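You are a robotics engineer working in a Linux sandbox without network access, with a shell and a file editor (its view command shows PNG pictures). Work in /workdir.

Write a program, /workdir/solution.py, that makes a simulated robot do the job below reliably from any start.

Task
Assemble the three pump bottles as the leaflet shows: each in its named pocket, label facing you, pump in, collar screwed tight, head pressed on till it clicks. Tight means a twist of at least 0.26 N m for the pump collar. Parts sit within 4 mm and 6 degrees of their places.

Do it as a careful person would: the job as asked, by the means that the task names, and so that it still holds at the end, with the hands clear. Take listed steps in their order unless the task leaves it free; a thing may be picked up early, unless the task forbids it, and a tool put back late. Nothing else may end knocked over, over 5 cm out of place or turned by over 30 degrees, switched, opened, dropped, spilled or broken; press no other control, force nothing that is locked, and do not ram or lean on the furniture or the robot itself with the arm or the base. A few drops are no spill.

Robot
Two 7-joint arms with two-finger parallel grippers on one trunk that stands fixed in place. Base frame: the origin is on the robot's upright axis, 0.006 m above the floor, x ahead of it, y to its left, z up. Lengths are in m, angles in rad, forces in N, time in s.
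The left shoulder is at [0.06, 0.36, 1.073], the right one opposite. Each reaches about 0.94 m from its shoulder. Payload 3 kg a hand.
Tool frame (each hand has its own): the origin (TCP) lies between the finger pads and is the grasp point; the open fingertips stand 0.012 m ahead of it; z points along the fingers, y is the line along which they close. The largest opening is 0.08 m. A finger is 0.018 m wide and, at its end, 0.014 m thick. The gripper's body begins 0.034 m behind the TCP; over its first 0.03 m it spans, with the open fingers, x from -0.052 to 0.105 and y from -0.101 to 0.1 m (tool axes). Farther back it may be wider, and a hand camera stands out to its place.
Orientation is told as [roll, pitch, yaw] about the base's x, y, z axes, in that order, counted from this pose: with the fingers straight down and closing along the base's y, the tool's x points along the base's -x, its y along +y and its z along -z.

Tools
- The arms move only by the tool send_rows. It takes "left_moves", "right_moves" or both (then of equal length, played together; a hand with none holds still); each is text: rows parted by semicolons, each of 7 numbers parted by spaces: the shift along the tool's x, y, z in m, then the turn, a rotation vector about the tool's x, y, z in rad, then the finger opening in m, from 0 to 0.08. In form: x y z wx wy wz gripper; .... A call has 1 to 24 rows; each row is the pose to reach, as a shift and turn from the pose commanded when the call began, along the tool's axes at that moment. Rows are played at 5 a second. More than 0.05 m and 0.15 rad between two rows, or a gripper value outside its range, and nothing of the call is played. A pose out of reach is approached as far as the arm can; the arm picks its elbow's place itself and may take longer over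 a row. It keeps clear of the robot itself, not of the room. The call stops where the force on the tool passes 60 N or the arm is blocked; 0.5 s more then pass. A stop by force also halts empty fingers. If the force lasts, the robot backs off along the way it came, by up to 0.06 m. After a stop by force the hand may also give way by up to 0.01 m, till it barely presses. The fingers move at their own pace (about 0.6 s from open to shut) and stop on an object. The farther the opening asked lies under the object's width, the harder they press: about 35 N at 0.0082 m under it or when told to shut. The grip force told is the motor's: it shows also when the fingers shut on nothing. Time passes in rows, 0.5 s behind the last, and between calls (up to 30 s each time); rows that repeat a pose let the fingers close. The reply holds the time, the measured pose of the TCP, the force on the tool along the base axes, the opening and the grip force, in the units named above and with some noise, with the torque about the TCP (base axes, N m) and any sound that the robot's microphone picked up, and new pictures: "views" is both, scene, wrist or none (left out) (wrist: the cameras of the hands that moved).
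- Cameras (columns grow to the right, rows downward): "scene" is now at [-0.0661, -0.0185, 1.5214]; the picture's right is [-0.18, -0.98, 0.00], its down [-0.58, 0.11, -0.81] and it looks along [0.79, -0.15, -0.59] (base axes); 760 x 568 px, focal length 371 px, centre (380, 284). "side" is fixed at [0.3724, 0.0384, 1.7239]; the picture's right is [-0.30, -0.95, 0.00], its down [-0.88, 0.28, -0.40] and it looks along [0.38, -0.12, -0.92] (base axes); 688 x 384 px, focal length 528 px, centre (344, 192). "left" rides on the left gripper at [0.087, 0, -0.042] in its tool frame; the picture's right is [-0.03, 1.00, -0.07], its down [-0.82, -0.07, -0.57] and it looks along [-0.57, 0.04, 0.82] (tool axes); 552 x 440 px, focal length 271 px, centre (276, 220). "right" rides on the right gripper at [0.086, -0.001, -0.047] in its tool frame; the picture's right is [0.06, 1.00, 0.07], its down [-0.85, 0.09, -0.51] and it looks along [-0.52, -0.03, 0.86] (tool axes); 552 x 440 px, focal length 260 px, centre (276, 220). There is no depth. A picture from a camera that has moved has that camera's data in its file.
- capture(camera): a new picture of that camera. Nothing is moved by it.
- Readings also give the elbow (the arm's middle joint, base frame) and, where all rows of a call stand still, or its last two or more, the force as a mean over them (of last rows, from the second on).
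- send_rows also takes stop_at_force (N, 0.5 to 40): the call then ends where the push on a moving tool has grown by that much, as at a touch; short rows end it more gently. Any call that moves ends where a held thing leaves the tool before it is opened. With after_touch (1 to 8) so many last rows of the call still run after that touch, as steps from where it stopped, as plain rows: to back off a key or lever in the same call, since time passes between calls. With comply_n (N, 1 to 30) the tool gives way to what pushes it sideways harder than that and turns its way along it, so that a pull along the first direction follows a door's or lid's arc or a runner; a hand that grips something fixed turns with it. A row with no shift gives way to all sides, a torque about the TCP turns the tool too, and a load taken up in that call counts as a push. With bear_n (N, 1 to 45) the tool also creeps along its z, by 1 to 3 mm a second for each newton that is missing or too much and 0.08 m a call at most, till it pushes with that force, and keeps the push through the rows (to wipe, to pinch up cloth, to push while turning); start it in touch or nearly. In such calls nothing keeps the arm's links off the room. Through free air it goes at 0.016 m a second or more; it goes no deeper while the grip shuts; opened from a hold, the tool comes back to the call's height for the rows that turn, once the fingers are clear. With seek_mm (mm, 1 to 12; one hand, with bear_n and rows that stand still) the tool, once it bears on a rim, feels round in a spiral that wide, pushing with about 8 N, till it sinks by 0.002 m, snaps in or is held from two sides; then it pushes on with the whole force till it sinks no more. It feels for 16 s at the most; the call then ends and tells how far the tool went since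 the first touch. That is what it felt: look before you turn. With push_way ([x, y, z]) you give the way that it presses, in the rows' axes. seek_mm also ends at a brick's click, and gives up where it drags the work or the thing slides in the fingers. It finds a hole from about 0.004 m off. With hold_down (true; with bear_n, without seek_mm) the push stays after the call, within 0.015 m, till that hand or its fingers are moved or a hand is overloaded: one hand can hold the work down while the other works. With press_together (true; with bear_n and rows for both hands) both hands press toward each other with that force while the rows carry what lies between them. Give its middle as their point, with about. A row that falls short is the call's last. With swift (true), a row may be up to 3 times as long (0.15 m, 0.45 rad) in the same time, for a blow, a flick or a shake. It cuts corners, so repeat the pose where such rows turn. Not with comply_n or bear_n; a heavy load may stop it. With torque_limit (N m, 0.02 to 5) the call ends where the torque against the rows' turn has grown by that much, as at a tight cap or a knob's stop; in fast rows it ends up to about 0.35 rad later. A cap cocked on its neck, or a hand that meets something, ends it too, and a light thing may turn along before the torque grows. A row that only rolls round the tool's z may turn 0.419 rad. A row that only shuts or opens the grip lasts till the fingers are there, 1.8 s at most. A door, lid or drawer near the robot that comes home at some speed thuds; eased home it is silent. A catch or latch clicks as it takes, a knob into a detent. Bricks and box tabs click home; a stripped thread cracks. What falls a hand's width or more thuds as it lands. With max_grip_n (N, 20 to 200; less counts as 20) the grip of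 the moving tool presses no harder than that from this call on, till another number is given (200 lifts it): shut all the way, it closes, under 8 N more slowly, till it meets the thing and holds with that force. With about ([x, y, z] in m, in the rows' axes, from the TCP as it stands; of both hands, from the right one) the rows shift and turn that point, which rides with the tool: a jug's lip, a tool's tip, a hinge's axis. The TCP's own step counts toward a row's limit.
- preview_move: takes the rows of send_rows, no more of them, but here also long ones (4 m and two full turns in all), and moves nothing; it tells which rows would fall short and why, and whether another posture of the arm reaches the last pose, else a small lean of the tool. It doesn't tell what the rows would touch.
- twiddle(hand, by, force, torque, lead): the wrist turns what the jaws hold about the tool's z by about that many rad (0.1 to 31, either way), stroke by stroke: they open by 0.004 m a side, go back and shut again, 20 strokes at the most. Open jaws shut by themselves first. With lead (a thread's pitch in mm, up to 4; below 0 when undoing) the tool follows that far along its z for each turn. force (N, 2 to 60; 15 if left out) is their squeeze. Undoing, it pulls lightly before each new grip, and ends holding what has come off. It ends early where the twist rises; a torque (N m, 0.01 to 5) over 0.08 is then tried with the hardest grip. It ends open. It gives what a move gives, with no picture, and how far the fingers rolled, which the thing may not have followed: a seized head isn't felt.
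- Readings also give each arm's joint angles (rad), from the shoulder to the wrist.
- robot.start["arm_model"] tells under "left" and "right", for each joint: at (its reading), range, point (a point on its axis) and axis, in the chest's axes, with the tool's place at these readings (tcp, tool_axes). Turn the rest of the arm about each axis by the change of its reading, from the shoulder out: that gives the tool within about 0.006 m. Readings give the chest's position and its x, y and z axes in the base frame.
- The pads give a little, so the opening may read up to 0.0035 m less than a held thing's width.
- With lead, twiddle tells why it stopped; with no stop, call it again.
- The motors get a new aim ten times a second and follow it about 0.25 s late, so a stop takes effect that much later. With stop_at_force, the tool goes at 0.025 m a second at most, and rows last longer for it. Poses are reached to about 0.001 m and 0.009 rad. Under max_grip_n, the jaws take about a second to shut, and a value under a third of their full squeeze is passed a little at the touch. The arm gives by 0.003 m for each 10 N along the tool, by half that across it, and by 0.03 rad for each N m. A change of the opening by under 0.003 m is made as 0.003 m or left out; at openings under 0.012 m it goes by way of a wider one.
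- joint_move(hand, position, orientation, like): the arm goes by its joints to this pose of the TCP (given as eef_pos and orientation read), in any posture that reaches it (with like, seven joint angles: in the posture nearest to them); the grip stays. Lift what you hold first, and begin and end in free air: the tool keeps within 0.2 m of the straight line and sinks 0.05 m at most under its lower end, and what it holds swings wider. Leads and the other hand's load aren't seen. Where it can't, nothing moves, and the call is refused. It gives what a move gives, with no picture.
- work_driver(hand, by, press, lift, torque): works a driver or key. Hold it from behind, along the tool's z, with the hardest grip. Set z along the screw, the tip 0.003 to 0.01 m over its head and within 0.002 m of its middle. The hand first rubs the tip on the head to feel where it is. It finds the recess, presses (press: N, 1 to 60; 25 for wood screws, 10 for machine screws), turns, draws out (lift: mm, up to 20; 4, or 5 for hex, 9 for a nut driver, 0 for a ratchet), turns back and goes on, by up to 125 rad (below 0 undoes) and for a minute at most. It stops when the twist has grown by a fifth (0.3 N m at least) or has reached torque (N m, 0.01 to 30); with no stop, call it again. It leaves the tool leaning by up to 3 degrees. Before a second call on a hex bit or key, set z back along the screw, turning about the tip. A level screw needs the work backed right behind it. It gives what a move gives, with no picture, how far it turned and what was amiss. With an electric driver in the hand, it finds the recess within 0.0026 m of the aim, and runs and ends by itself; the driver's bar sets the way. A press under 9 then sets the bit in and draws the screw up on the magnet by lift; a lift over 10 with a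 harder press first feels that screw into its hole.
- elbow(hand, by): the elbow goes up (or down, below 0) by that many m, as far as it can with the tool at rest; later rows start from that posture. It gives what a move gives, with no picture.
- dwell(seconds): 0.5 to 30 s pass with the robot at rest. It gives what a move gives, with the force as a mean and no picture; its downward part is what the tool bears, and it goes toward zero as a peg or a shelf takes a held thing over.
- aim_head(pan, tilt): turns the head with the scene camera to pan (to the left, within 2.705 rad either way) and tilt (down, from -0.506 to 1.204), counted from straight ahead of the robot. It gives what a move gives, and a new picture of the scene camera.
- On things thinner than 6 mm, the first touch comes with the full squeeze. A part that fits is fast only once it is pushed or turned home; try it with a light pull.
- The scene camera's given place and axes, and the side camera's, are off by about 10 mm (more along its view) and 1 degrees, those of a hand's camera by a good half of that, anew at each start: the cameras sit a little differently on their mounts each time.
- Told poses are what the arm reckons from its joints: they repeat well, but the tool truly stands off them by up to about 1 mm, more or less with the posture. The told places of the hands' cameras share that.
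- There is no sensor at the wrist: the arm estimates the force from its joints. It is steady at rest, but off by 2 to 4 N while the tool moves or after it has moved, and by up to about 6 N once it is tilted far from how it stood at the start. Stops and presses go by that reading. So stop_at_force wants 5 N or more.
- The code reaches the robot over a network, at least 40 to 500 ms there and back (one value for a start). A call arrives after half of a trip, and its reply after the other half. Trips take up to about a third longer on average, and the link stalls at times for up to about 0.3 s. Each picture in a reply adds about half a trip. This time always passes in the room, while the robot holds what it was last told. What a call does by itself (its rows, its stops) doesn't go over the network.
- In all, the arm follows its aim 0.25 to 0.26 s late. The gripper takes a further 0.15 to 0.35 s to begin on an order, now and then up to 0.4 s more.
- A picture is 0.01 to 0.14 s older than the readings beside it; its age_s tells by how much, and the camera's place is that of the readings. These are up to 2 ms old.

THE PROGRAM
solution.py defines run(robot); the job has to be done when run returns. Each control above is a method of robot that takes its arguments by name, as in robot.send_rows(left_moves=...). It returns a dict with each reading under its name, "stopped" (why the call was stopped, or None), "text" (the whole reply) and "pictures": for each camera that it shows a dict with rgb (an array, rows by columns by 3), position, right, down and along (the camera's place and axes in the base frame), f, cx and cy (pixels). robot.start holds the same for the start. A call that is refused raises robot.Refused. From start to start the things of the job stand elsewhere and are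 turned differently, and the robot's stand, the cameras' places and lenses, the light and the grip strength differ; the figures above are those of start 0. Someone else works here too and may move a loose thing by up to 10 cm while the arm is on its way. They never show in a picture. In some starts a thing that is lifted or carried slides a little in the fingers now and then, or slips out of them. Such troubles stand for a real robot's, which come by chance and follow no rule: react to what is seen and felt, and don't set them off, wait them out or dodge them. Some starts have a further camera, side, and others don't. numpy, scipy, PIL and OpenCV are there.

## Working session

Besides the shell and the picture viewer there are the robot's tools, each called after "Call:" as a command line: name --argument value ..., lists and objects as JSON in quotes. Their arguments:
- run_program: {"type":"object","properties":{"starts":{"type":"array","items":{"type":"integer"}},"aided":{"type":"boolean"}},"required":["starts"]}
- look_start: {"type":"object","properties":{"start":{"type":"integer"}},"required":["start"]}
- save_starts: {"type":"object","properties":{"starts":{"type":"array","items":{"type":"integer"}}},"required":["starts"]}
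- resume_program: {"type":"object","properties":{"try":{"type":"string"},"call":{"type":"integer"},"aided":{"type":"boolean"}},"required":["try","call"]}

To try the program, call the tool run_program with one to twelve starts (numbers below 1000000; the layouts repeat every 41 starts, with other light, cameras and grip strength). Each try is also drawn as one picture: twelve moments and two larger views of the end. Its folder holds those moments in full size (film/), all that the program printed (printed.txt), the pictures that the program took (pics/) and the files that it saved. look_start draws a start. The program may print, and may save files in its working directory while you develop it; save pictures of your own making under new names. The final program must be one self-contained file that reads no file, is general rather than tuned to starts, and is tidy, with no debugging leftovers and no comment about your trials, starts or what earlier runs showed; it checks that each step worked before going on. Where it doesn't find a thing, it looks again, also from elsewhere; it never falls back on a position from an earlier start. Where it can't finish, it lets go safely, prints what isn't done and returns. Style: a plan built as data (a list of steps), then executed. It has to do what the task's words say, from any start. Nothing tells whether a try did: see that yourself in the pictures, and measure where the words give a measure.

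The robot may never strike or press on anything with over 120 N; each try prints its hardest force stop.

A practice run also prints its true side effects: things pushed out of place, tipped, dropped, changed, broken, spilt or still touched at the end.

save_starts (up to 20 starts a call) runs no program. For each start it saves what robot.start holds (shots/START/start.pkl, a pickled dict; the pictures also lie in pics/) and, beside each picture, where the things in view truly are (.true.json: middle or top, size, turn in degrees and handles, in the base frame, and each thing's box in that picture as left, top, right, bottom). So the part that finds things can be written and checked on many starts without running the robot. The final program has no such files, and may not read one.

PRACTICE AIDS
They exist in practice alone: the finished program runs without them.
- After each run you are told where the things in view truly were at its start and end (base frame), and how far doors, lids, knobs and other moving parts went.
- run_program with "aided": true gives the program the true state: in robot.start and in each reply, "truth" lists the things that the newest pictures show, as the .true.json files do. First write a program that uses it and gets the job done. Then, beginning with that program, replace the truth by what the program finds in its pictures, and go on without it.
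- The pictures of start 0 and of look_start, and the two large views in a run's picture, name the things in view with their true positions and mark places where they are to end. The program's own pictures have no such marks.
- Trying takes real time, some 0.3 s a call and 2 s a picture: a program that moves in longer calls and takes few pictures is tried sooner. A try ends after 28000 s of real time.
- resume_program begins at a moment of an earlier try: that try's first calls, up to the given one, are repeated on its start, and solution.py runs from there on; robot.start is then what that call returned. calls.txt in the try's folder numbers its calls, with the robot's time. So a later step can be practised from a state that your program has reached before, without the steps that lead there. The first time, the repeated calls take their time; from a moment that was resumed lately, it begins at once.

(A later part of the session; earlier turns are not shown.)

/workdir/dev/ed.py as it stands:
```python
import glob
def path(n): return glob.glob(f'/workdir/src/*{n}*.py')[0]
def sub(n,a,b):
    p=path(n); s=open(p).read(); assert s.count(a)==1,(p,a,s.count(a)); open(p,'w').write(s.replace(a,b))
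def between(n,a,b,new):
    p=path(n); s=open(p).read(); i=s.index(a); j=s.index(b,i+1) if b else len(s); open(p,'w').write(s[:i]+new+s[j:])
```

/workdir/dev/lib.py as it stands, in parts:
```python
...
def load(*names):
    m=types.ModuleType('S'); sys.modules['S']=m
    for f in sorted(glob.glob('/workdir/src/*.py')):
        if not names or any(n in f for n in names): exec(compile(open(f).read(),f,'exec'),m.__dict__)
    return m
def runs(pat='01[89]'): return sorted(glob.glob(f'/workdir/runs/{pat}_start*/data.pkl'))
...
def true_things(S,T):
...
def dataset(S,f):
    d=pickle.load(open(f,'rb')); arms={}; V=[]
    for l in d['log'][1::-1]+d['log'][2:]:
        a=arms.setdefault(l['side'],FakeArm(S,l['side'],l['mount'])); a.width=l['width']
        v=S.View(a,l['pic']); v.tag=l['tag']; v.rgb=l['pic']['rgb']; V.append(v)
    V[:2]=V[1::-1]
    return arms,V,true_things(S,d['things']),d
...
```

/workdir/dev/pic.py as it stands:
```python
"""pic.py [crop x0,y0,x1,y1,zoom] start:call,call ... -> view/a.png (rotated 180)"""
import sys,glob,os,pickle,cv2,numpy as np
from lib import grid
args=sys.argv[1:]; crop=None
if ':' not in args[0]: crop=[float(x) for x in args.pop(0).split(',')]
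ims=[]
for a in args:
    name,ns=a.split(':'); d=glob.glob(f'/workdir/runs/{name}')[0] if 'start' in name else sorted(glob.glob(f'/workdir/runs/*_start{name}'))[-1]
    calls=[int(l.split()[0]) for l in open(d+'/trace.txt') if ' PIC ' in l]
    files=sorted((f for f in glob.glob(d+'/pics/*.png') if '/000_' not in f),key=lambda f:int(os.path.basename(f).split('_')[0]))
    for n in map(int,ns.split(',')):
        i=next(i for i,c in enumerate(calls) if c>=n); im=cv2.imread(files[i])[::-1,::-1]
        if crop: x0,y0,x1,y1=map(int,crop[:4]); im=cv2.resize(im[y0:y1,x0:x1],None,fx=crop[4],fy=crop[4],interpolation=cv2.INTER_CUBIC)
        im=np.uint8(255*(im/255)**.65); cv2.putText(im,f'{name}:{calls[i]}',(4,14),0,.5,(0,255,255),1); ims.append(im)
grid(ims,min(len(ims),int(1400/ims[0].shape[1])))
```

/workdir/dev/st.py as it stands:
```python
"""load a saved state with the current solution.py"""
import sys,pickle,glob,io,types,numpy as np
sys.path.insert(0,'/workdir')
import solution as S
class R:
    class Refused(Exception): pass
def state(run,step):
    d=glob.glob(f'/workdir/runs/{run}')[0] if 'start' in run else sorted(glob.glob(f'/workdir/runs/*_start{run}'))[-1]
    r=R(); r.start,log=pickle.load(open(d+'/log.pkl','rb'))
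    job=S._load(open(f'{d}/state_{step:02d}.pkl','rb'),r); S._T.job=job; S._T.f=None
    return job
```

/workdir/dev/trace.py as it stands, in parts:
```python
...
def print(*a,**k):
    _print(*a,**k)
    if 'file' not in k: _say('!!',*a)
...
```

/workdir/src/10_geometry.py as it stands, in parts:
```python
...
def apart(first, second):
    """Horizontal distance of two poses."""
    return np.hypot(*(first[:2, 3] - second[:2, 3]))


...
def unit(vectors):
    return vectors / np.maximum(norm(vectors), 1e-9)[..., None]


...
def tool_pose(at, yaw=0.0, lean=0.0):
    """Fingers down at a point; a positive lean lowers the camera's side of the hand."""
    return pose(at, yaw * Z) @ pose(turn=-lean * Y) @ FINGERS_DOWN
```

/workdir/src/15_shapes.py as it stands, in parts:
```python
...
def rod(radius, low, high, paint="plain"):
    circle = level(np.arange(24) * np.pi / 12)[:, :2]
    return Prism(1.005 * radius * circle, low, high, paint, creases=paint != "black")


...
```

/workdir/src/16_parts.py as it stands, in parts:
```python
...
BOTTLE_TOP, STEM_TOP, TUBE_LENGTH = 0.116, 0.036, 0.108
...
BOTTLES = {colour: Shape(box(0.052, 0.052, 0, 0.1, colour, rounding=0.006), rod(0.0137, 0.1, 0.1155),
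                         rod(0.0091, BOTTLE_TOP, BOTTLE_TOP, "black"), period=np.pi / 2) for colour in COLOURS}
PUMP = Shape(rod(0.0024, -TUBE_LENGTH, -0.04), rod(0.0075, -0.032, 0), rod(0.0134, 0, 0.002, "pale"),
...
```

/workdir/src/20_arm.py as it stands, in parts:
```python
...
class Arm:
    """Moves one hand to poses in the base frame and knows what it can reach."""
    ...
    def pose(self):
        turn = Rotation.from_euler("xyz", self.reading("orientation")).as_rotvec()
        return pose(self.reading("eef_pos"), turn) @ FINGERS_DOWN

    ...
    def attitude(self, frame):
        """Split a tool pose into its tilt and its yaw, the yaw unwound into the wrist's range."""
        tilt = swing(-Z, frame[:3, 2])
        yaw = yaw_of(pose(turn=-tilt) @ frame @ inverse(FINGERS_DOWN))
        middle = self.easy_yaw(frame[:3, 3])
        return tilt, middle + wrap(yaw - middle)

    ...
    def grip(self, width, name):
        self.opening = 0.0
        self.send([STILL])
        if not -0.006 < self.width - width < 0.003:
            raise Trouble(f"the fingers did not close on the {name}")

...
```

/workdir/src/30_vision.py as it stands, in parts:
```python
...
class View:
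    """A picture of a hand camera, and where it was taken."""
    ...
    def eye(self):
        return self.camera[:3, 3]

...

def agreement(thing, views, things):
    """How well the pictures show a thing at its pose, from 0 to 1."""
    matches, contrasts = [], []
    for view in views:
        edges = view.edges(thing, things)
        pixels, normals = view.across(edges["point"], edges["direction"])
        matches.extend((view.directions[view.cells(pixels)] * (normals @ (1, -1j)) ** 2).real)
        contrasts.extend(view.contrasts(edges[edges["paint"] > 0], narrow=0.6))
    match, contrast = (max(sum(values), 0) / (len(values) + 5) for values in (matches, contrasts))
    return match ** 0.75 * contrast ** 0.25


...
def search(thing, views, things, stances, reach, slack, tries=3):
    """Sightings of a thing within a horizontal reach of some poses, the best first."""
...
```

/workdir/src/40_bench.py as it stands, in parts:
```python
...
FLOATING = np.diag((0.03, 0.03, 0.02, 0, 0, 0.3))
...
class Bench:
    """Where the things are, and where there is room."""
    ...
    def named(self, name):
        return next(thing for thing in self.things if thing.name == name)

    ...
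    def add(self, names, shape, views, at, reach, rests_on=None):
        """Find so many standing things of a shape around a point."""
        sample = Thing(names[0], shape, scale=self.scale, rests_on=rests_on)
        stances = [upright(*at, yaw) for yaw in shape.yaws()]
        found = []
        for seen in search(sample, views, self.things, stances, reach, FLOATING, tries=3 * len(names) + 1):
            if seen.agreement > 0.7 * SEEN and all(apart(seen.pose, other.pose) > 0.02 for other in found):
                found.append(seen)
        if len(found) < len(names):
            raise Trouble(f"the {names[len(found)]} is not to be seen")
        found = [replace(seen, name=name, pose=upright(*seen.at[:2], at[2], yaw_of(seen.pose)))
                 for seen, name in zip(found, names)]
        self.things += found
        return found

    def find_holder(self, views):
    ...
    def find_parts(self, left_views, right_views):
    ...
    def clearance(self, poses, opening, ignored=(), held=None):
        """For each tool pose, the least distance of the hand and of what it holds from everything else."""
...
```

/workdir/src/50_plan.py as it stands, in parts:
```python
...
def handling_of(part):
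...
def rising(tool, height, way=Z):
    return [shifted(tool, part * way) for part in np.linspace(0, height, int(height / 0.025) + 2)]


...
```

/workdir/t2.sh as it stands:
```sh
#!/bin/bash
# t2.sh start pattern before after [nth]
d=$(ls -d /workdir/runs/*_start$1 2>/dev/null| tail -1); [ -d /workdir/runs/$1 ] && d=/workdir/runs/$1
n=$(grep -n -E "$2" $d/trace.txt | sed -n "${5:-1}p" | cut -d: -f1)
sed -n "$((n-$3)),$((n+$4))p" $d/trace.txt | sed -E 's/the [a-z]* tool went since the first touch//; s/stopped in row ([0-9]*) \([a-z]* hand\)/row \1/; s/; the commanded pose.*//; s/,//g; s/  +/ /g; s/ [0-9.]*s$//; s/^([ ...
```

```bash
cd /workdir; grep -H -E "spot .* True .* moved" runs/02*/trace.txt | python -c "
import sys,re
for l in sys.stdin:
    m=re.search(r'moved \[(.*?)\]',l); v=[float(x) for x in m[1].split()]
    if (v[0]**2+v[1]**2)**.5>15 and 'start207' not in l: print(l.strip()[:150])
"; for d in runs/02*; do echo $d $(grep -c '== STEP' $d/trace.txt); done | tr '\n' ' '; grep -H "plan .* None" runs/02*/trace.txt | awk '{print $1,$3,$4}' | uniq -c
cd dev; python - <<'EOF'
from st import *
J=state('209',10); B=J.bench; part=B.named('second collar'); arm=J.right
H=S.handling_of(part)
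for lean in (0.1,0.2,0.3,0.4):
  for hold in H.holds:
    tool=S.tool_pose(hold.at,hold.yaw,lean); grip=part.pose@tool
    y=arm.attitude(grip)[1]
    if abs(y)>0.6: continue
    o=[]
    for slant in (0,0.3,0.6,1.0,-0.6):
        way=S.unit(S.Z+slant*np.cross(grip[:3,1],S.Z)); path=S.rising(grip,S.HOVER,way); path+=S.rising(path[-1],0.05)[1:] if slant else []
        o.append((B.clearance(path,hold.width+H.spare_opening,(part,))*1e3).round(0).astype(int))
    print(lean,round(y,2),hold.cost,*o)
EOF
```

```text
runs/021_start10/trace.txt:   spot holder True 0.68 moved [73.5 48.3  0. ] 66.2 err [0.8 1.  0.5] yaw 1 tilt 0/0 36.2s
runs/021_start101/trace.txt:   spot first head True 0.73 moved [  60.9   63.3 -141.6] 23.2 err [-8.   2.5  5.4] yaw 178 tilt 0/180 4.8s
runs/023_start200/trace.txt:   spot first collar True 0.86 moved [ 13.3 -81.6  -0. ] -0.0 err [ 0.4 -0.2  0. ] yaw 0 tilt 0/0 0.2s
runs/023_start201/trace.txt:   spot third head True 0.51 moved [  77.   -59.5 -159.5] 136.9 err [  93.8  -66.  -169.6] yaw 133 tilt 0/36 5.0s
runs/023_start201/trace.txt:   spot third head True 0.51 moved [  77.9  -60.4 -159.5] 20.3 err [  71.8  -64.8 -169.6] yaw 16 tilt 0/36 5.0s
runs/023_start201/trace.txt:   spot third head True 0.51 moved [  92.6  -57.6 -159.5] -0.0 err [  85.3  -57.7 -169.6] yaw -4 tilt 0/36 5.2s
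runs/023_start205/trace.txt:   spot holder True 0.90 moved [-53.7  50.    0. ] -0.2 err [ 0.  -1.9  0.3] yaw -0 tilt 0/0 0.1s
runs/023_start205/trace.txt:   spot holder True 0.74 moved [-17.3  -0.6   0. ] -11.9 err [-0.7 -0.6  0.3] yaw -0 tilt 0/0 42.9s
runs/023_start206/trace.txt:   spot holder True 0.53 moved [-55.6  -8.8   0. ] -0.0 err [-0.1 -4.1 -0. ] yaw 1 tilt 0/0 0.1s
runs/023_start206/trace.txt:   spot first head True 0.54 moved [  93.7   66.4 -145.6] -8.8 err [-2.3 -6.2  2.3] yaw -16 tilt 0/75 5.2s
runs/023_start206/trace.txt:   spot first head True 0.51 moved [  95.    66.9 -145.6] 56.9 err [  1.7 -18.4   2.3] yaw 50 tilt 0/75 4.9s
runs/023_start206/trace.txt:   spot first head True 0.58 moved [  93.6   67.  -145.6] -8.2 err [-3.6 -6.4  2.3] yaw -15 tilt 0/75 4.8s
runs/024_start201/trace.txt:   spot green bottle True 0.75 moved [ 72.2 169.6   0. ] 1.6 err [1.1 0.8 1.3] yaw 90 tilt 0/0 1.3s
runs/024_start205/trace.txt:   spot second head True 0.79 moved [ 88.6 -32.7  -4.6] 25.1 err [ 2.3 -0.8 -4. ] yaw -1 tilt 0/0 3.5s
runs/024_start208/trace.txt:   spot green bottle True 0.67 moved [107.9 -58.2  -0. ] 3.7 err [ 0.5 -0.9 -0. ] yaw -178 tilt 0/0 1.2s
runs/024_start209/trace.txt:   spot third collar True 0.86 moved [53.9 57.  -0. ] 0.0 err [-0.4 -0.1 -0.2] yaw 0 tilt 0/0 0.1s
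runs/020_start100 3 runs/020_start101 9 runs/021_start10 10 runs/021_start100 18 runs/021_start101 15 runs/021_start104 4 runs/022_start10 7 runs/022_start104 7 runs/022_start105 5 runs/022_start106 7 runs/022_start107 2 runs/022_start108 7 runs/023_start200 11 runs/023_start201 15 runs/023_start202 18 runs/023_start203 18 runs/023_start205 16 runs/023_start206 17 runs/024_start201 15 runs/024_start205 15 runs/024_start206 15 runs/024_start207 2 runs/024_start208 21 runs/024_start209 11       4 runs/023_start200/trace.txt: first collar
      4 runs/024_start205/trace.txt: second head
      2 runs/024_start209/trace.txt: second collar
      3 runs/024_start209/trace.txt: third collar
0.1 0.49 0 [ -7 -10 -10   2] [ -7 -11 -17  -4  -9  -7   1] [ -7 -16 -22 -11   0   0   0] [ -7 -20 -22 -20  -5  -9  -5] [-7 -2  6 13 23 29 46]
0.1 -0.55 0 [ -5 -20 -20  -2] [ -5 -20 -21  -4  -6  -6   1] [ -5 -20 -22 -11   0   2   5] [ -5 -19 -21 -20  -5   0   5] [ -5 -22 -17  -9   6  17  22]
0.1 -0.29 0 [ -4 -18 -19   0] [ -4 -21 -22  -4 -10  -7   1] [ -4 -21 -22 -11  -1   0   2] [ -4 -19 -21 -20  -8  -8  -7] [-4 -9 -2  4 10 25 43]
0.1 -0.03 0 [ -3 -10 -10   2] [ -3  -8 -13  -3  -4  -2   2] [ -3  -9 -22 -11  -6  -4  -5] [ -3 -13 -22 -20  -5  -7  -5] [-3 -1  7 16 23 29 46]
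0.1 0.23 0 [ -6 -10 -10   8] [-6 -8 -6 -1 -1  0  2] [ -6  -6 -13 -10  -9  -4  -5] [ -6 -10 -21 -18  -5  -5   3] [-6 -1  8 17 23 41 47]
0.1 0.49 2 [ -5 -11  -5   6] [ -5 -14 -16  -8  -4  -7   9] [ -5 -16 -21  -3   0   0   3] [ -5 -20 -21 -13  -9  -5  -5] [-5 -2  5 14 28 37 50]
0.1 -0.55 2 [-11 -20 -15  -2] [-11 -21 -17  -6  -4  -6   8] [-11 -20 -21  -3   1   4   6] [-11 -20 -22 -13   0   0   5] [-11 -22 -17  -2  14  16  48]
0.1 -0.29 2 [-11 -19 -15   4] [-11 -22 -17 -10  -4  -7   9] [-11 -21 -21  -3  -1   2   3] [-11 -21 -22 -13  -8  -7  -5] [-11 -10  -3   4  17  34  50]
0.1 -0.03 2 [ -2 -13  -2  10] [ -2 -12 -13  -3  -3  -3  10] [ -2 -10 -22  -6  -7  -7   2] [ -2 -14 -22 -13  -9  -5  -2] [-2 -2  6 16 29 37 50]
0.1 0.23 2 [ -5 -13  -2  11] [ -5 -12  -5  -1  -2   0  10] [ -5  -8 -13  -5  -9  -5   2] [ -5 -11 -22 -13  -5   1   5] [-5 -2  7 17 41 41 50]
0.2 0.49 0 [-7 -6 -6  4] [ -7 -10 -13  -4  -7  -7   1] [ -7 -11 -21 -12  -3   0  -1] [ -7 -15 -22 -21  -7  -7  -5] [-7  3  8 14 29 34 50]
0.2 -0.55 0 [ -6 -21 -20  -4] [ -6 -21 -22  -6  -6  -6   1] [ -6 -21 -22 -12   0   1   6] [ -6 -18 -21 -21  -7   0   5] [ -6 -19 -17  -8   6  17  21]
0.2 -0.29 0 [ -4 -12 -15  -1] [ -4 -17 -21  -6  -9  -7   1] [ -4 -20 -21 -12  -1  -1   2] [ -4 -18 -21 -21  -7  -7  -7] [-4 -5  3  7 12 28 45]
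0.2 -0.03 0 [-3 -7 -7  4] [ -3 -12 -10  -3  -2  -3   3] [ -3  -9 -16 -12  -6  -5  -5] [ -3  -6 -22 -21  -7  -8  -5] [-3  4 11 20 32 34 50]
0.2 0.23 0 [-6 -6 -6 11] [ -6 -12 -10   0   0  -1   3] [ -6  -8 -10 -10  -8  -4  -5] [ -6  -4 -17 -21  -7  -5   2] [-6  5 12 22 42 42 50]
0.2 0.49 2 [-5 -8 -1  7] [ -5 -12 -13  -6  -4  -7   9] [ -5 -16 -20  -5  -1   0   4] [ -5 -15 -22 -14  -7  -5  -5] [-5  2  7 21 29 42 50]
0.2 -0.55 2 [-11 -22 -17  -2] [-11 -21 -18  -7  -5  -5   8] [-11 -21 -21  -5   0   3   6] [-11 -22 -21 -14   0   0   4] [-11 -21 -17  -2  13  16  46]
0.2 -0.29 2 [-11 -12 -14   4] [-11 -18 -18  -9  -4  -7   8] [-11 -20 -21  -5  -1   2   4] [-11 -21 -21 -14  -7  -7  -6] [-11  -5   1   7  19  36  50]
0.2 -0.03 2 [-1 -8  1 12] [ -1 -13  -9  -1  -2  -3  10] [ -1 -14 -16  -5  -5  -7   1] [ -1 -10 -22 -14  -8  -5  -2] [-1  3  9 32 31 42 50]
0.2 0.23 2 [-5 -8  1 15] [ -5 -14  -3   0  -1  -1  11] [ -5 -14 -10  -6  -8  -5   1] [ -5 -10 -17 -14  -5  -1   5] [-5  4 11 42 42 45 50]
0.3 0.49 0 [-7 -2 -2  6] [-7 -6 -8 -4 -5 -7  1] [ -7  -9 -17 -14  -5  -1  -2] [ -7 -11 -21 -22  -9  -7  -5] [-7  6 12 31 32 39 50]
0.3 -0.55 0 [ -6 -20 -20  -5] [ -6 -20 -21  -8  -9  -5   0] [ -6 -19 -22 -13   0   0   6] [ -6 -17 -21 -22  -8   0   5] [ -6 -16 -11  -7   5  16  20]
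0.3 -0.29 0 [ -3  -6 -12  -1] [ -3 -12 -20  -8  -7  -7   1] [ -3 -14 -21 -14  -4  -1   1] [ -3 -17 -21 -20  -9  -7  -7] [-3  3  5 10 14 30 47]
0.3 -0.03 0 [-3  0 -2  6] [-3 -7 -8 -2 -1 -3  3] [ -3 -10 -11 -13  -8  -5  -5] [ -3  -8 -17 -22  -9  -8  -5] [-3  5 15 37 32 40 50]
0.3 0.23 0 [-6 -1 -2 13] [-6 -6 -8  1  1 -1  3] [ -6 -10  -8 -10  -9  -4  -5] [ -6  -8 -12 -22  -8  -5   0] [-6  4 16 43 44 43 50]
0.3 0.49 2 [-5 -2  2  7] [-5 -9 -8 -4 -4 -6  8] [ -5 -10 -17  -6  -4  -1   4] [ -5 -13 -21 -16  -7  -5  -4] [-5  6 11 32 32 47 50]
0.3 -0.55 2 [ -9 -21 -18  -2] [ -9 -22 -20  -9  -6  -5   6] [ -9 -22 -22  -7   0   2   6] [ -9 -20 -21 -15  -2   0   3] [ -9 -17 -13  -1  12  16  45]
0.3 -0.29 2 [ -5  -9 -12   5] [ -5 -12 -19  -7  -4  -7   8] [ -5 -16 -22  -7  -2   2   5] [ -5 -19 -22 -15  -7  -7  -6] [-5  0  3 10 21 38 50]
0.3 -0.03 2 [-1 -3  4 14] [-1 -8 -6  0 -2 -4 10] [ -1 -12 -14  -6  -7  -7   2] [ -1 -15 -19 -16 -10  -6  -2] [-1  8 13 35 32 48 50]
0.3 0.23 2 [-5 -2  6 14] [-5 -8  0  0  0 -2 11] [ -5 -12  -5  -6  -9  -5   1] [ -5 -15 -12 -16  -5  -2   5] [-5  9 14 43 43 50 50]
0.4 0.49 0 [-7  3  2  7] [-7 -2 -4 -2 -4 -7  0] [ -7  -4 -12 -14  -6  -2  -2] [ -7  -7 -20 -21 -11  -7  -5] [-7  5 14 33 32 44 50]
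0.4 -0.55 0 [ -5 -17 -21  -7] [ -5 -19 -22  -9 -10  -5  -1] [ -5 -17 -21 -15  -2   0   6] [ -5 -14 -21 -21 -11   0   5] [ -5 -11 -10  -5   5  16  18]
0.4 -0.29 0 [-7 -2 -8 -1] [ -7  -5 -17 -10  -5  -7   1] [ -7  -9 -22 -15  -5  -1   0] [ -7 -12 -22 -21 -10  -7  -7] [-7  4 10 10 17 32 49]
0.4 -0.03 0 [-3  4  2  9] [-3  0 -4 -1 -1 -4  3] [ -3  -4 -12 -13 -10  -5  -5] [ -3  -7 -11 -22 -11  -9  -5] [-3  4 19 39 35 45 50]
0.4 0.23 0 [-6  5  3 13] [-6 -1 -4  1  2 -2  4] [ -6  -4 -12  -9  -9  -4  -5] [ -6  -7 -10 -21  -9  -6  -1] [-6  4 20 44 43 50 50]
0.4 0.49 2 [-4  0  5  7] [-4 -3 -4 -4 -4 -6  8] [ -4  -7 -12  -7  -6  -2   4] [ -4  -9 -20 -18  -5  -5  -4] [-4 10 14 33 36 50 50]
0.4 -0.55 2 [ -8 -19 -19  -2] [ -8 -20 -21  -9  -6  -4   7] [ -8 -20 -21  -9   0   1   6] [ -8 -21 -22 -17  -4   0   4] [ -8 -12 -11   0  11  17  42]
0.4 -0.29 2 [-1 -5 -9  5] [ -1  -8 -18  -4  -4  -7   7] [ -1 -12 -22  -9  -4   1   5] [ -1 -12 -22 -17  -7  -7  -7] [-1  4  7 10 23 41 50]
0.4 -0.03 2 [ 0  1  8 16] [ 0 -3 -2  2 -1 -5 10] [  0  -7  -9  -6 -10  -7   2] [  0  -9 -14 -18  -9  -6  -3] [ 0 10 18 36 37 50 50]
0.4 0.23 2 [-5  2 10 13] [-5 -3  3  1  1 -2 11] [ -5  -7  -5  -6 -10  -5   1] [ -5  -9  -9 -17  -7  -3   5] [-5 10 19 43 44 50 50]
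```

```bash
cd /workdir; ./t2.sh 201 'green bottle True 0.75 moved' 9 4; echo;  ./t2.sh 208 'green bottle True 0.67 moved' 9 4; echo; ./t2.sh 021_start10 'holder True 0.68 moved' 12 2; echo; ./t2.sh 023_start205 'holder True 0.90 moved' 3 2;  ./t2.sh 023_start205 'holder True 0.74 moved' 12 2; echo; ./t2.sh 023_start206 'holder True 0.53 moved' 3 6;
```

```text
 plan green bottle left cost .6 lean .0 at [. . .1216] way [. . 1.]
74 l travel.move [.6264 .3813 .9477] [.0 -.007 -2.576] F [-.3 -1.4 .3] M .16 w .0479 0
75 PIC left take.approach.picture
 spot green bottle False .65 moved [. . .] .0 err [ -71.1 -168.8 1.3] yaw 89 tilt 0/0
76 l travel.move [.5738 .3471 1.0187] [-.028 .113 .325] F [.8 .1 .5] M .04 w .0799 0
77 l travel.move [.5688 .3437 1.0256] [.002 .126 .6] F [-.3 -.9 1.0] M .16 w .0799 0
78 PIC left find.look.picture
79 l travel.move [.5709 .4212 1.0255] [-.003 .131 -.606] F [.6 -1.3 .8] M .05 w .0799 0
80 PIC left find.look.picture
 spot green bottle True .75 moved [ 72.2 169.6 . ] 1.6 err [1.1 .8 1.3] yaw 90 tilt 0/0
 label green bottle [ . . -1.1 . ]
81 l travel.move [.6234 .6195 .9651] [-.002 -.22 -.735] F [-1.0 -.6 -.1] M .09 w .0799 0
82 PIC left find_front.look.picture
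 label green bottle [ . -.7 -1.1 . ]

 plan green bottle left cost 1.0 lean .0 at [. . .1113] way [. . 1.]
68 l travel.move [.7346 .3871 .9204] [.004 .002 -2.43] F [2.3 1.0 -.2] M .2 w .0458 0
69 PIC left take.approach.picture
 spot green bottle False .55 moved [. . .] .0 err [-107.4 57.3 -. ] yaw 178 tilt 0/0
70 l travel.move [.6711 .345 .982] [-.025 .183 .468] F [-.8 1.7 .8] M .1 w .0796 0
71 l travel.move [.6672 .3441 .9848] [.005 .194 .605] F [-.3 1.4 -1.5] M .15 w .0796 0
72 PIC left find.look.picture
73 l travel.move [.669 .4356 .9853] [.0 .199 -.605] F [-.3 1.2 -.2] M -.04 w .0796 0
74 PIC left find.look.picture
 spot green bottle True .67 moved [107.9 -58.2 -. ] 3.7 err [ .5 -.9 -. ] yaw -178 tilt 0/0
 label green bottle [ . -.6 . . ]
75 l travel.move [.7551 .2727 .9208] [.003 -.154 .593] F [.1 1.4 -.5] M .24 w .0796 0
76 PIC left find_front.look.picture
 label green bottle [ . -.6 1.4 . ]

360 r release [.6606 .101 .8656] [-.005 .003 1.909] F [.0 .0 -.1] M -.26 w .0453 0
361 r roll [.6607 .1001 .8653] [-.003 .009 2.651] F [.5 -.2 .9] M -.04 w .0453 0
362 r move [.6596 .1 .8654] [.001 .0 2.641] F [.6 -1.1 -.1] M -.19 w .0453 0
!! Trying to screw the left collar tight: the collar does not get tight.
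363 r feel [.6602 .1001 .9151] [.001 .0 2.641] F [.1 -.1 -1.1] M -.16 w .0453 0
364 r travel.move [.6591 .1 .9202] [.001 .0 2.641] F [.9 -1.2 .9] M -.2 w .0453 0
365 PIC right screw_collar.picture
 spot holder False .15 moved [. . .] .0 err [-72.6 -47.3 .5] yaw -66 tilt 0/0
366 r travel.move [.6021 -.0217 1.0167] [.002 .098 .59] F [-.2 .5 -1.9] M -.12 w .08 0
367 PIC right find.look.picture
368 r travel.move [.5989 .0605 1.0175] [-.002 .094 -.609] F [1.8 -2.7 -1.2] M -.18 w .08 0
369 PIC right find.look.picture
 spot holder True .68 moved [73.5 48.3 . ] 66.2 err [.8 1. .5] yaw 1 tilt 0/0
!! Trying to screw the left collar tight: the holder is not where it was.
370 r feel [.5989 .0608 1.0677] [.0 .094 -.612] F [-.2 .7 -1.6] M -.21 w .08 0

34 l park.move [.4199 .4204 1.0999] [.0 .0 .002] F [.5 -.7 .7] M -.07 w .0799 0
35 r travel.move [.7448 -.0629 .829] [.005 .004 1.693] F [-1.0 .8 .6] M .14 w .0485 0
36 PIC right take.approach.picture
 spot holder True .90 moved [-53.7 50. . ] -.2 err [ . -1.9 .3] yaw -0 tilt 0/0
 plan holder right cost .1 lean .0 at [. .0336 .0253] way [. . 1.]
37 r travel.move [.734 -.0426 .8295] [.005 -.002 .113] F [-1.5 .4 .8] M .13 w .0376 0
138 r take.grip [.6977 -.2425 .862] [.0 .002 .284] F [-.9 2.3 1.6] M .18 w .0119 35
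139 r take.move [.6978 -.2415 .9749] [.0 .002 .284] F [-1.1 -.1 -.3] M .03 w .0119 35
140 r travel.move [.5914 .0422 .9786] [-.006 .004 .527] F [-1.2 .6 .2] M .2 w .0119 35
141 PIC right put.present.picture
 inhand second pump .64 [. .1 . ] [ . -. .] err [-1.1 .2 .1] yaw 0 tilt 0/0
 spot holder True .73 moved [-1.4 -.3 . ] -.5 err [-1.6 -.4 .3] yaw -0 tilt 0/0
 spot green bottle True .67 moved [.4 .2 . ] .0 err [-1.1 -.2 -.4] yaw 1 tilt 0/0
142 r settle.move [.5908 .0414 .9791] [.002 -.002 .518] F [-.7 .7 1.3] M .14 w .0119 35
143 r put.feel [.591 .0409 .8675] [.002 -.002 .518] F [-1.7 1.4 1.6] M .22 w .0119 35 TOUCH
144 r let_go.release [.591 .0409 .8675] [.002 -.002 .518] F [-1.9 1.4 1.4] M .23 w .038 0
145 r let_go.move [.5909 .0407 .8853] [.002 -.002 .518] F [-.5 1.9 .7] M -.11 w .038 0
146 PIC right put.let_go.picture
 spot holder True .74 moved [ .5 -.5 . ] .1 err [-1.1 -.8 .3] yaw -0 tilt 0/0
 spot second pump True .80 moved [ .1 -.1 . ] .0 err [-.6 .2 -. ] yaw 0 tilt 0/0
147 r let_go.move [.5908 .0407 .937] [.0 -.002 .518] F [-1.8 1.0 .3] M .11 w .038 0

 plan holder left cost .5 lean .3 at [.0399 . .0262] way [. . 1.]
39 l travel.move [.7884 .0246 .8293] [.003 -.297 -1.197] F [-.3 -.5 .3] M .09 w .049 0
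40 PIC left take.approach.picture
 spot holder True .53 moved [-55.6 -8.8 . ] -.0 err [-.1 -4.1 -. ] yaw 1 tilt 0/0
 plan holder left cost .1 lean .0 at [.0399 . .0262] way [. . 1.]
41 l travel.move [.7314 .0154 .8284] [-.002 -.002 -1.187] F [1.4 -1.4 -.1] M -.06 w .049 0
42 PIC left take.approach.picture
 spot holder True .88 moved [-2. 4.4 . ] .0 err [-2.1 .3 -. ] yaw 1 tilt 0/0
43 l take.move [.7276 .0188 .794] [-.003 -.002 -1.191] F [.8 -1.2 -.5] M -.07 w .049 0
44 l take.feel [.7287 .019 .7592] [-.004 -.002 -1.199] F [.4 -1.0 .0] M -.04 w .049 0
```

```bash
cd /workdir/dev; python - <<'EOF'
from st import *
for run in ('201','208'):
    J=state(run,1); B=J.bench
    for t in B.things:
        if t.kind=='bottle': print(run,t.name,t.at,round(t.agreement,2))
EOF
grep PIC ../runs/024_start201/trace.txt | head -5; grep PIC ../runs/024_start208/trace.txt | head -5; python pic.py 201:6,9 208:6,9
```

```text
201 brown bottle [0.6259 0.3812 0.755 ] 0.82
201 green bottle [0.6259 0.3812 0.755 ] 0.7
201 blue bottle [0.7481 0.4277 0.755 ] 0.72
208 brown bottle [0.7356 0.3883 0.7379] 0.81
208 green bottle [0.7356 0.3883 0.7379] 0.65
208 blue bottle [0.7667 0.2456 0.7379] 0.74
3 PIC right survey.picture
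5 PIC right survey.picture
8 PIC left survey.picture
10 PIC left survey.picture
12 PIC left survey.look.picture
3 PIC right survey.picture
5 PIC right survey.picture
8 PIC left survey.picture
10 PIC left survey.picture
12 PIC left survey.look.picture
```

View /workdir/view/a.png

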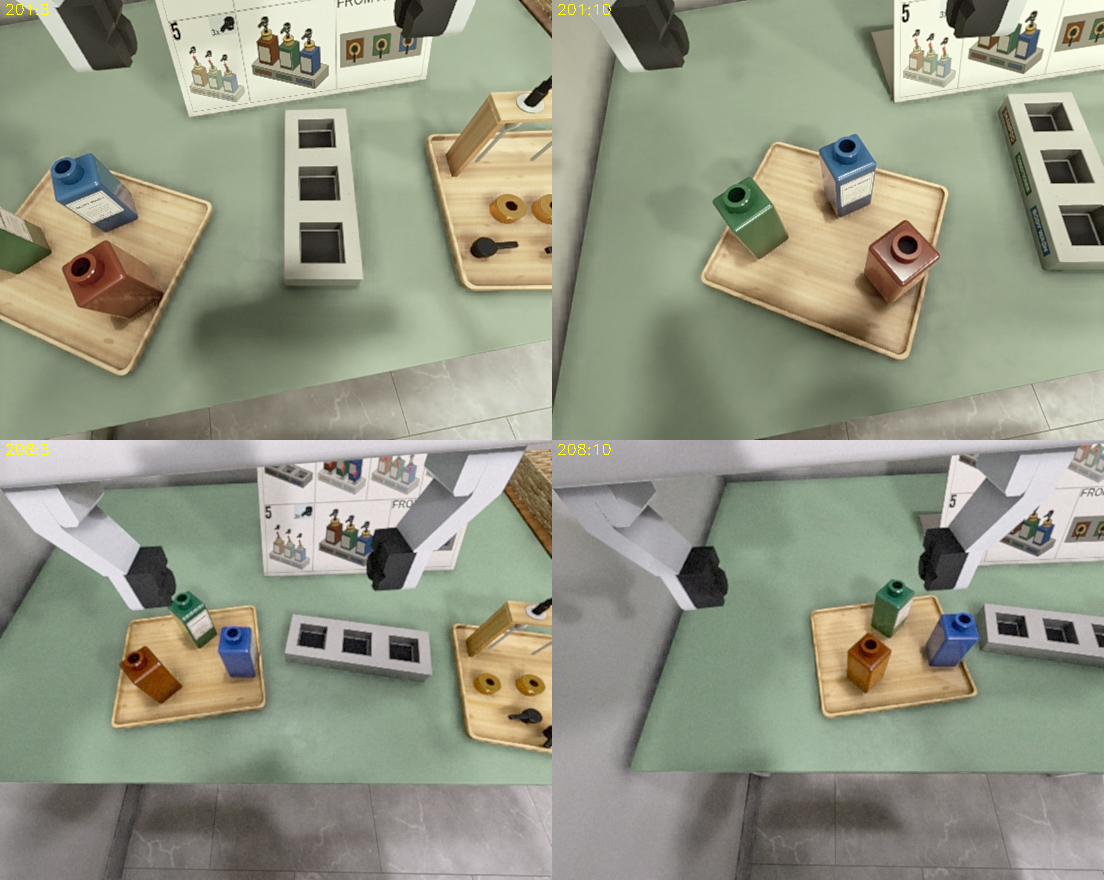

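```bash
cd /workdir/dev; ls; cat > sv.py <<'EOF'
"""first stage of the survey on all recorded sets"""
import sys,os,time
from lib import *
S=load()
def sets():
    for f in runs():
        arms,V,T,d=dataset(S,f); yield f.split('/')[-2],V[:4],T
    for f in sorted(glob.glob('/workdir/runs/*/log.pkl')):
        d=os.path.dirname(f); start,log=pickle.load(open(f,'rb'))
        files=iter(sorted((f for f in glob.glob(d+'/pics/*.png') if '/000_' not in f),key=lambda f:int(os.path.basename(f).split('_')[0])))
        class R: pass
        R.start=start; arms={s:S.Arm(R,s) for s in('left','right')}; V=[]; T={}
        for nm,r in log:
            if nm=='capture':
                (c,p),=r['pictures'].items(); V.append(S.View(arms[c],{**p,'rgb':cv2.imread(next(files))[...,::-1].copy()}))
                for t in r.get('truth') or []: T[t['name'],tuple(np.round(t['centre'],2))]=t
                if len(V)==4: break
        if T: yield d.split('/')[-1],V,true_things(S,list(T.values()))
if __name__=='__main__':
  for i,(n,V,T) in enumerate(sets()):
    if i%2!=int(sys.argv[1]): continue
    V.sort(key=lambda v:v.eye[1]); B=S.Bench(); t0=time.time()
    try: B.find_holder(V); B.find_parts(V[2:],V[:2])
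    except S.Trouble as e: print(n,e); continue
    e=[min(S.apart(t.pose,x.pose) for x in T if x.name in t.name) for t in B.things]
    print(n,'worst %.0f'%(1e3*max(e)),B.things[int(np.argmax(e))].name,[round(float(t.agreement),2) for t in B.things if t.kind=='bottle'],'%.0fs'%(time.time()-t0),flush=True)
EOF
python - <<'EOF'
from ed import *
sub('16','rod(0.0091, BOTTLE_TOP, BOTTLE_TOP, "black"), period','rod(0.0091, BOTTLE_TOP, BOTTLE_TOP), period')
sub('15','creases=paint != "black")','creases=paint != "black" and high > low)')
EOF
export OMP_NUM_THREADS=1 OPENBLAS_NUM_THREADS=1; (timeout 550 python sv.py 0 > /tmp/a0 2>&1 & timeout 550 python sv.py 1 > /tmp/a1 2>&1; wait); cat /tmp/a0 /tmp/a1
```

```text
a1.py
base.py
collect.py
e22.py
e23.py
ed.py
h1.py
h2.py
h3.py
ih.py
lib.py
maps.py
mont.py
p1.py
p2.py
p3.py
pic.py
pk.py
rp.py
sc.py
st.py
stats.py
stats2.py
t1.py
t2.py
t3.py
t4.py
t5.py
t6.py
trace.py
v1.py
v2.py
v3.py
v4.py
v5.py
v6.py
v7.py
v8.py
v9.py
x1.py
018_start100 worst 21 blue bottle [0.45, 0.54, 0.4] 16s
018_start102 the brown bottle is not to be seen
019_start124 the blue bottle is not to be seen
019_start130 the blue bottle is not to be seen
019_start136 worst 3 holder [0.75, 0.46, 0.56] 8s
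019_start147 worst 19 green bottle [0.74, 0.52, 0.7] 8s
019_start153 worst 4 blue bottle [0.71, 0.67, 0.47] 8s
020_start100 worst 8 brown bottle [0.79, 0.63, 0.68] 8s
021_start10 worst 8 green bottle [0.85, 0.53, 0.7] 8s
021_start101 worst 8 brown bottle [0.6, 0.6, 0.71] 8s
022_start10 worst 7 green bottle [0.83, 0.56, 0.71] 8s
022_start105 worst 4 holder [0.74, 0.65, 0.69] 9s
022_start107 worst 7 green bottle [0.78, 0.59, 0.7] 9s
023_start200 worst 6 blue bottle [0.74, 0.61, 0.5] 8s
023_start202 worst 2 green bottle [0.7, 0.63, 0.75] 9s
023_start205 worst 4 holder [0.65, 0.6, 0.63] 8s
024_start201 worst 5 third pump [0.79, 0.62, 0.63] 8s
024_start206 worst 6 blue bottle [0.8, 0.65, 0.72] 8s
024_start208 worst 5 third collar [0.79, 0.55, 0.68] 8s
018_start101 the green bottle is not to be seen
018_start103 worst 8 green bottle [0.78, 0.33, 0.75] 11s
019_start127 the green bottle is not to be seen
019_start133 the green bottle is not to be seen
019_start139 worst 298 brown bottle [0.32, 0.64, 0.65] 8s
019_start150 worst 20 green bottle [0.72, 0.37, 0.68] 8s
019_start157 worst 8 blue bottle [0.69, 0.59, 0.46] 8s
020_start101 worst 7 brown bottle [0.62, 0.59, 0.71] 8s
021_start100 worst 8 brown bottle [0.78, 0.62, 0.69] 8s
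021_start104 worst 3 first pump [0.78, 0.7, 0.7] 8s
022_start104 worst 3 first pump [0.78, 0.7, 0.72] 8s
022_start106 worst 4 green bottle [0.77, 0.67, 0.77] 8s
022_start108 worst 8 third collar [0.79, 0.67, 0.67] 9s
023_start201 the green bottle is not to be seen
023_start203 worst 2 blue bottle [0.66, 0.64, 0.71] 9s
023_start206 worst 6 blue bottle [0.82, 0.64, 0.71] 9s
024_start205 worst 4 second head [0.67, 0.6, 0.63] 8s
024_start207 worst 3 brown bottle [0.69, 0.69, 0.67] 8s
024_start209 worst 6 first head [0.75, 0.59, 0.65] 8s
```

```bash
cd /workdir/dev; python - <<'EOF'
from ed import *
sub('16','rod(0.0091, BOTTLE_TOP, BOTTLE_TOP), period','rod(0.0091, BOTTLE_TOP, BOTTLE_TOP, "black"), period')
sub('15','creases=paint != "black" and high > low)','creases=paint != "black")')
sub('30','''def agreement(thing, views, things):
    """How well the pictures show a thing at its pose, from 0 to 1."""''','''def agreement(thing, views, things, by_paint=0.25):
    """How well the pictures show a thing at its pose, from 0 to 1, by its edges and by its paints."""''')
sub('30','return match ** 0.75 * contrast ** 0.25','return match ** (1 - by_paint) * contrast ** by_paint')
sub('40','''        found = []
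        for seen in search(sample, views, self.things, stances, reach, FLOATING, tries=3 * len(names) + 1):
''','''        sightings, found = search(sample, views, self.things, stances, reach, FLOATING, tries=3 * len(names) + 1), []
        for seen in sorted(sightings, key=lambda seen: -agreement(seen, views, self.things, by_paint=0.6)):
''')
EOF
export OMP_NUM_THREADS=1 OPENBLAS_NUM_THREADS=1; (timeout 550 python sv.py 0 > /tmp/a0 2>&1 & timeout 550 python sv.py 1 > /tmp/a1 2>&1; wait); cat /tmp/a0 /tmp/a1 | cut -c10-
```

```text
100 worst 10 brown bottle [0.46, 0.58, 0.65] 8s
102 the brown bottle is not to be seen
124 the green bottle is not to be seen
130 the green bottle is not to be seen
136 the green bottle is not to be seen
147 worst 33 green bottle [0.74, 0.39, 0.68] 8s
153 the blue bottle is not to be seen
100 worst 8 brown bottle [0.82, 0.72, 0.75] 9s
10 worst 6 green bottle [0.85, 0.73, 0.77] 9s
101 worst 2 third collar [0.71, 0.69, 0.76] 8s
10 worst 6 green bottle [0.84, 0.73, 0.77] 9s
105 worst 4 holder [0.78, 0.73, 0.72] 9s
107 worst 5 green bottle [0.81, 0.64, 0.76] 8s
200 worst 4 third head [0.76, 0.67, 0.73] 8s
202 worst 1 third head [0.73, 0.73, 0.79] 9s
205 worst 4 holder [0.69, 0.7, 0.71] 9s
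201 worst 5 third pump [0.82, 0.7, 0.72] 9s
206 worst 6 blue bottle [0.81, 0.75, 0.76] 9s
208 worst 5 third collar [0.81, 0.64, 0.74] 9s
101 the green bottle is not to be seen
103 worst 193 brown bottle [0.61, 0.6, 0.76] 9s
127 worst 4 green bottle [0.74, 0.42, 0.67] 9s
133 the green bottle is not to be seen
139 the brown bottle is not to be seen
150 the brown bottle is not to be seen
157 worst 142 blue bottle [0.73, 0.66, 0.36] 9s
101 worst 3 third collar [0.75, 0.68, 0.76] 9s
100 worst 8 brown bottle [0.8, 0.7, 0.75] 9s
104 worst 3 first pump [0.8, 0.75, 0.75] 9s
104 worst 3 first pump [0.8, 0.75, 0.76] 9s
106 worst 4 green bottle [0.8, 0.75, 0.8] 9s
108 worst 8 second collar [0.81, 0.75, 0.74] 9s
201 worst 5 blue bottle [0.83, 0.72, 0.72] 9s
203 worst 2 third pump [0.7, 0.72, 0.76] 8s
206 worst 6 blue bottle [0.83, 0.73, 0.75] 8s
205 worst 4 second head [0.7, 0.7, 0.7] 9s
207 worst 3 brown bottle [0.72, 0.77, 0.75] 9s
209 worst 6 first head [0.77, 0.7, 0.72] 9s
```

```bash
cd /workdir/dev; python - <<'EOF'
from lib import *
S=load()
for f in (runs()[0],runs()[-1]):
    arms,V,T,d=dataset(S,f); print([(v.tag,v.arm.side,v.eye.round(2).tolist()) for v in V[:7]])
EOF
```

```text
[('survey', 'right', [0.54, -0.3, 1.16]), ('survey', 'right', [0.54, -0.05, 1.16]), ('holder', 'right', [0.51, -0.01, 0.98]), ('kit', 'right', [0.59, -0.15, 1.0]), ('kit', 'right', [0.67, -0.23, 1.01]), ('pump', 'right', [0.69, -0.06, 0.99]), ('collar', 'right', [0.62, -0.16, 0.92])]
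[('survey', 'right', [0.54, -0.29, 1.16]), ('survey', 'right', [0.54, -0.04, 1.16]), ('holder', 'right', [0.55, -0.03, 0.98]), ('kit', 'right', [0.59, -0.18, 1.0]), ('kit', 'right', [0.63, -0.29, 1.02]), ('pump', 'right', [0.72, -0.13, 1.0]), ('collar', 'right', [0.61, -0.2, 0.92])]
```

```bash
cd /workdir/dev; sed -i "s/yield f.split('\/')\[-2\],V\[:4\],T/yield f.split('\/')[-2],[v for v in V if v.tag=='survey'],T/; s/if i%2!=int(sys.argv\[1\]): continue/if i%2!=int(sys.argv[1]) or not n.startswith(sys.argv[2]): continue/" sv.py
export OMP_NUM_THREADS=1 OPENBLAS_NUM_THREADS=1; (timeout 550 python sv.py 0 01 > /tmp/a0 2>&1 & timeout 550 python sv.py 1 01 > /tmp/a1 2>&1; wait); cat /tmp/a0 /tmp/a1 | cut -c10-; cd ..;  ./t2.sh 201 'does not go home' 14 1; ./t2.sh 201 'met something' 8 8;  ./t2.sh 201 'was stopped on' 8 1; ./t2.sh 201 'was stopped on' 8 1 2
```

```text
100 worst 7 brown bottle [0.82, 0.71, 0.75] 9s
102 worst 4 second collar [0.78, 0.72, 0.78] 8s
124 worst 2 second collar [0.8, 0.72, 0.71] 8s
130 worst 1 first head [0.75, 0.73, 0.82] 8s
136 worst 4 holder [0.75, 0.74, 0.67] 8s
147 worst 5 first pump [0.66, 0.75, 0.77] 9s
153 worst 4 brown bottle [0.71, 0.76, 0.72] 9s
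101 worst 2 second collar [0.76, 0.69, 0.77] 8s
103 worst 7 green bottle [0.81, 0.71, 0.77] 9s
127 worst 5 pump tray [0.75, 0.7, 0.72] 9s
133 worst 4 first collar [0.81, 0.72, 0.74] 9s
139 worst 3 green bottle [0.68, 0.77, 0.78] 9s
150 worst 5 second head [0.76, 0.72, 0.8] 8s
157 worst 2 first head [0.73, 0.76, 0.8] 9s
107 PIC left take.approach.picture
 spot brown bottle True .76 moved [-.5 -.1 . ] -3.3 err [.4 .1 1.3] yaw -3 tilt 0/0
108 l take.move [.625 .3806 .9112] [-.003 -.002 -2.63] F [-.3 -.3 .5] M .33 w .0479 0
109 l take.feel [.6255 .3808 .8771] [-.003 -.002 -2.63] F [.1 .1 1.7] M .17 w .0479 0
110 l take.grip [.6257 .3803 .8769] [-.002 -.002 -2.63] F [.3 -.1 2.0] M .17 w .0274 64
111 l take.move [.6251 .3807 .9162] [-.002 .0 -2.63] F [.3 -1.4 -.7] M .09 w .0274 64
112 l travel.move [.5702 .2176 .9209] [-.005 -.007 .108] F [-1.0 -1.0 -.8] M .14 w .0274 64
113 PIC left put.present.picture
 inhand brown bottle .62 [-. -.7 -.9] [-. -. -.] err [ 1.6 -1.2 1.2] yaw -6 tilt 0/0
 spot holder True .74 moved [.6 .1 . ] .3 err [1.5 .3 .5] yaw -0 tilt 0/0
114 l settle.move [.5714 .2176 .9213] [-.004 -.007 .116] F [.3 -1.1 .7] M .1 w .0274 64
115 l settle.move [.5715 .2178 .92] [-.004 -.007 .116] F [.4 -.7 -.7] M .16 w .0274 64
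116 l put.feel [.5717 .2166 .9082] [-.005 -.009 .116] F [1.0 -1.8 .9] M -.02 w .0274 64 TOUCH
117 l put.seek [.5648 .2155 .9057] [.007 -.003 .04] F [1.3 -6.0 4.5] M .14 w .0274 64 : [-.0069 -.0014 -.0022]
!! Trying to stand the left bottle in its pocket: the brown bottle does not go home.
118 l feel [.5647 .2167 .9532] [.019 .0 .04] F [.2 -1.1 -1.2] M .05 w .0274 64
 plan first collar right cost 2.3 lean .2 at [. . .017] way [-.5 -.2 .9]
 plan second collar right cost 2.3 lean .3 at [. . .017] way [-.4 .3 .9]
 plan first collar right cost 2.3 lean .2 at [. . .017] way [-.5 -.2 .9]
252 r travel.move [.6639 -.139 .8837] [-.005 -.194 .429] F [1.3 1.0 2.3] M .04 w .0464 0
253 PIC right take.approach.picture
 spot first collar True .84 moved [-.2 -.1 . ] .0 err [.5 .5 .8] yaw 0 tilt 0/0
254 r take.move [.6796 -.1325 .8015] [.0 -.203 .428] F [-.6 .3 .2] M .09 w .0464 0
255 r take.feel [.6897 -.1275 .7844] [.0 -.203 .43] F [1.9 1.1 2.8] M .07 w .0464 0 TOUCH
!! Trying to lay the middle collar on: the fingers met something on their way to the first collar.
256 r feel [.689 -.1284 .8344] [.0 -.202 .427] F [1.2 -.2 -1.0] M .09 w .0464 0
 plan first collar right cost 2.3 lean .2 at [. . .017] way [-.5 -.2 .9]
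257 r travel.move [.6636 -.1396 .8813] [.0 -.201 .427] F [2.4 2.0 .4] M .09 w .0464 0
258 PIC right take.approach.picture
 spot first collar True .83 moved [ .4 -.4 . ] .0 err [.9 .1 .8] yaw 0 tilt 0/0
259 r take.move [.6801 -.1326 .8023] [.0 -.199 .428] F [.5 .0 1.2] M .11 w .0464 0
260 r take.feel [.6967 -.1246 .7723] [.0 -.199 .428] F [1.1 -.9 2.4] M .07 w .0464 0
261 r take.grip [.6967 -.1246 .7724] [.0 -.199 .428] F [1.0 -.8 2.3] M .07 w .0367 64
220 r tighten [.5717 .2164 .8889] [-.002 -.005 2.163] F [-6.9 -11.5 39.3] M -.01 w .0364 64
221 r tighten [.5717 .2167 .8888] [-.002 -.007 2.063] F [-6.0 -10.8 38.9] M .02 w .0364 64
222 r tighten [.5717 .2173 .8888] [-.002 -.007 1.962] F [-6.5 -11.3 39.6] M .06 w .0364 64
223 r tighten [.5717 .217 .8887] [-.002 -.009 1.862] F [-8.7 -9.9 42.6] M -.04 w .0364 64
224 r tighten [.5716 .2174 .8887] [-.003 -.007 1.77] F [-7.6 -12.2 40.6] M .05 w .0364 64
225 r tighten [.5717 .2172 .8886] [-.004 -.009 1.667] F [-8.0 -10.7 38.7] M .04 w .0364 64
226 r tighten [.5717 .2172 .8886] [-.003 -.011 1.566] F [-8.0 -10.2 37.4] M .1 w .0364 63
227 r tighten [.5722 .2182 .8893] [.0 -.012 1.468] F [-.6 -.9 3.3] M .02 w .0364 63 row 1: the force on the tool passed its limit at 75 N (the readings are from after the
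!! Trying to screw the left collar tight: the hand was stopped on the collar.
228 r release [.5727 .2182 .8881] [.002 -.012 1.468] F [1.1 -.8 .4] M .08 w .0623 0
300 r tighten [.5825 .1315 .8886] [.002 -.002 2.154] F [-8.6 -11.0 39.2] M .07 w .0364 64
301 r tighten [.5825 .1314 .8886] [.0 -.005 2.056] F [-8.9 -9.9 40.9] M .02 w .0364 64
302 r tighten [.5824 .1315 .8888] [.0 -.004 1.953] F [-6.8 -10.0 38.1] M .06 w .0364 63
303 r tighten [.5823 .1315 .8888] [-.002 -.007 1.853] F [-9.0 -9.0 40.3] M .05 w .0364 64
304 r tighten [.5822 .1315 .8887] [-.002 -.005 1.754] F [-9.4 -10.0 39.9] M .15 w .0364 64
305 r tighten [.5821 .1315 .8887] [-.002 -.005 1.651] F [-7.6 -10.1 41.9] M .09 w .0364 64
306 r tighten [.582 .1315 .8886] [-.004 -.006 1.551] F [-8.3 -9.3 36.4] M .12 w .0364 64
307 r tighten [.5822 .132 .8891] [-.002 -.005 1.469] F [-2.9 -.7 4.4] M .12 w .0364 64 row 1: the force on the tool passed its limit at 74 N (the readings are from after the
!! Trying to screw the middle collar tight: the hand was stopped on the collar.
308 r release [.5832 .1322 .8879] [-.002 -.005 1.469] F [1.0 1.9 2.2] M .19 w .0623 0
```

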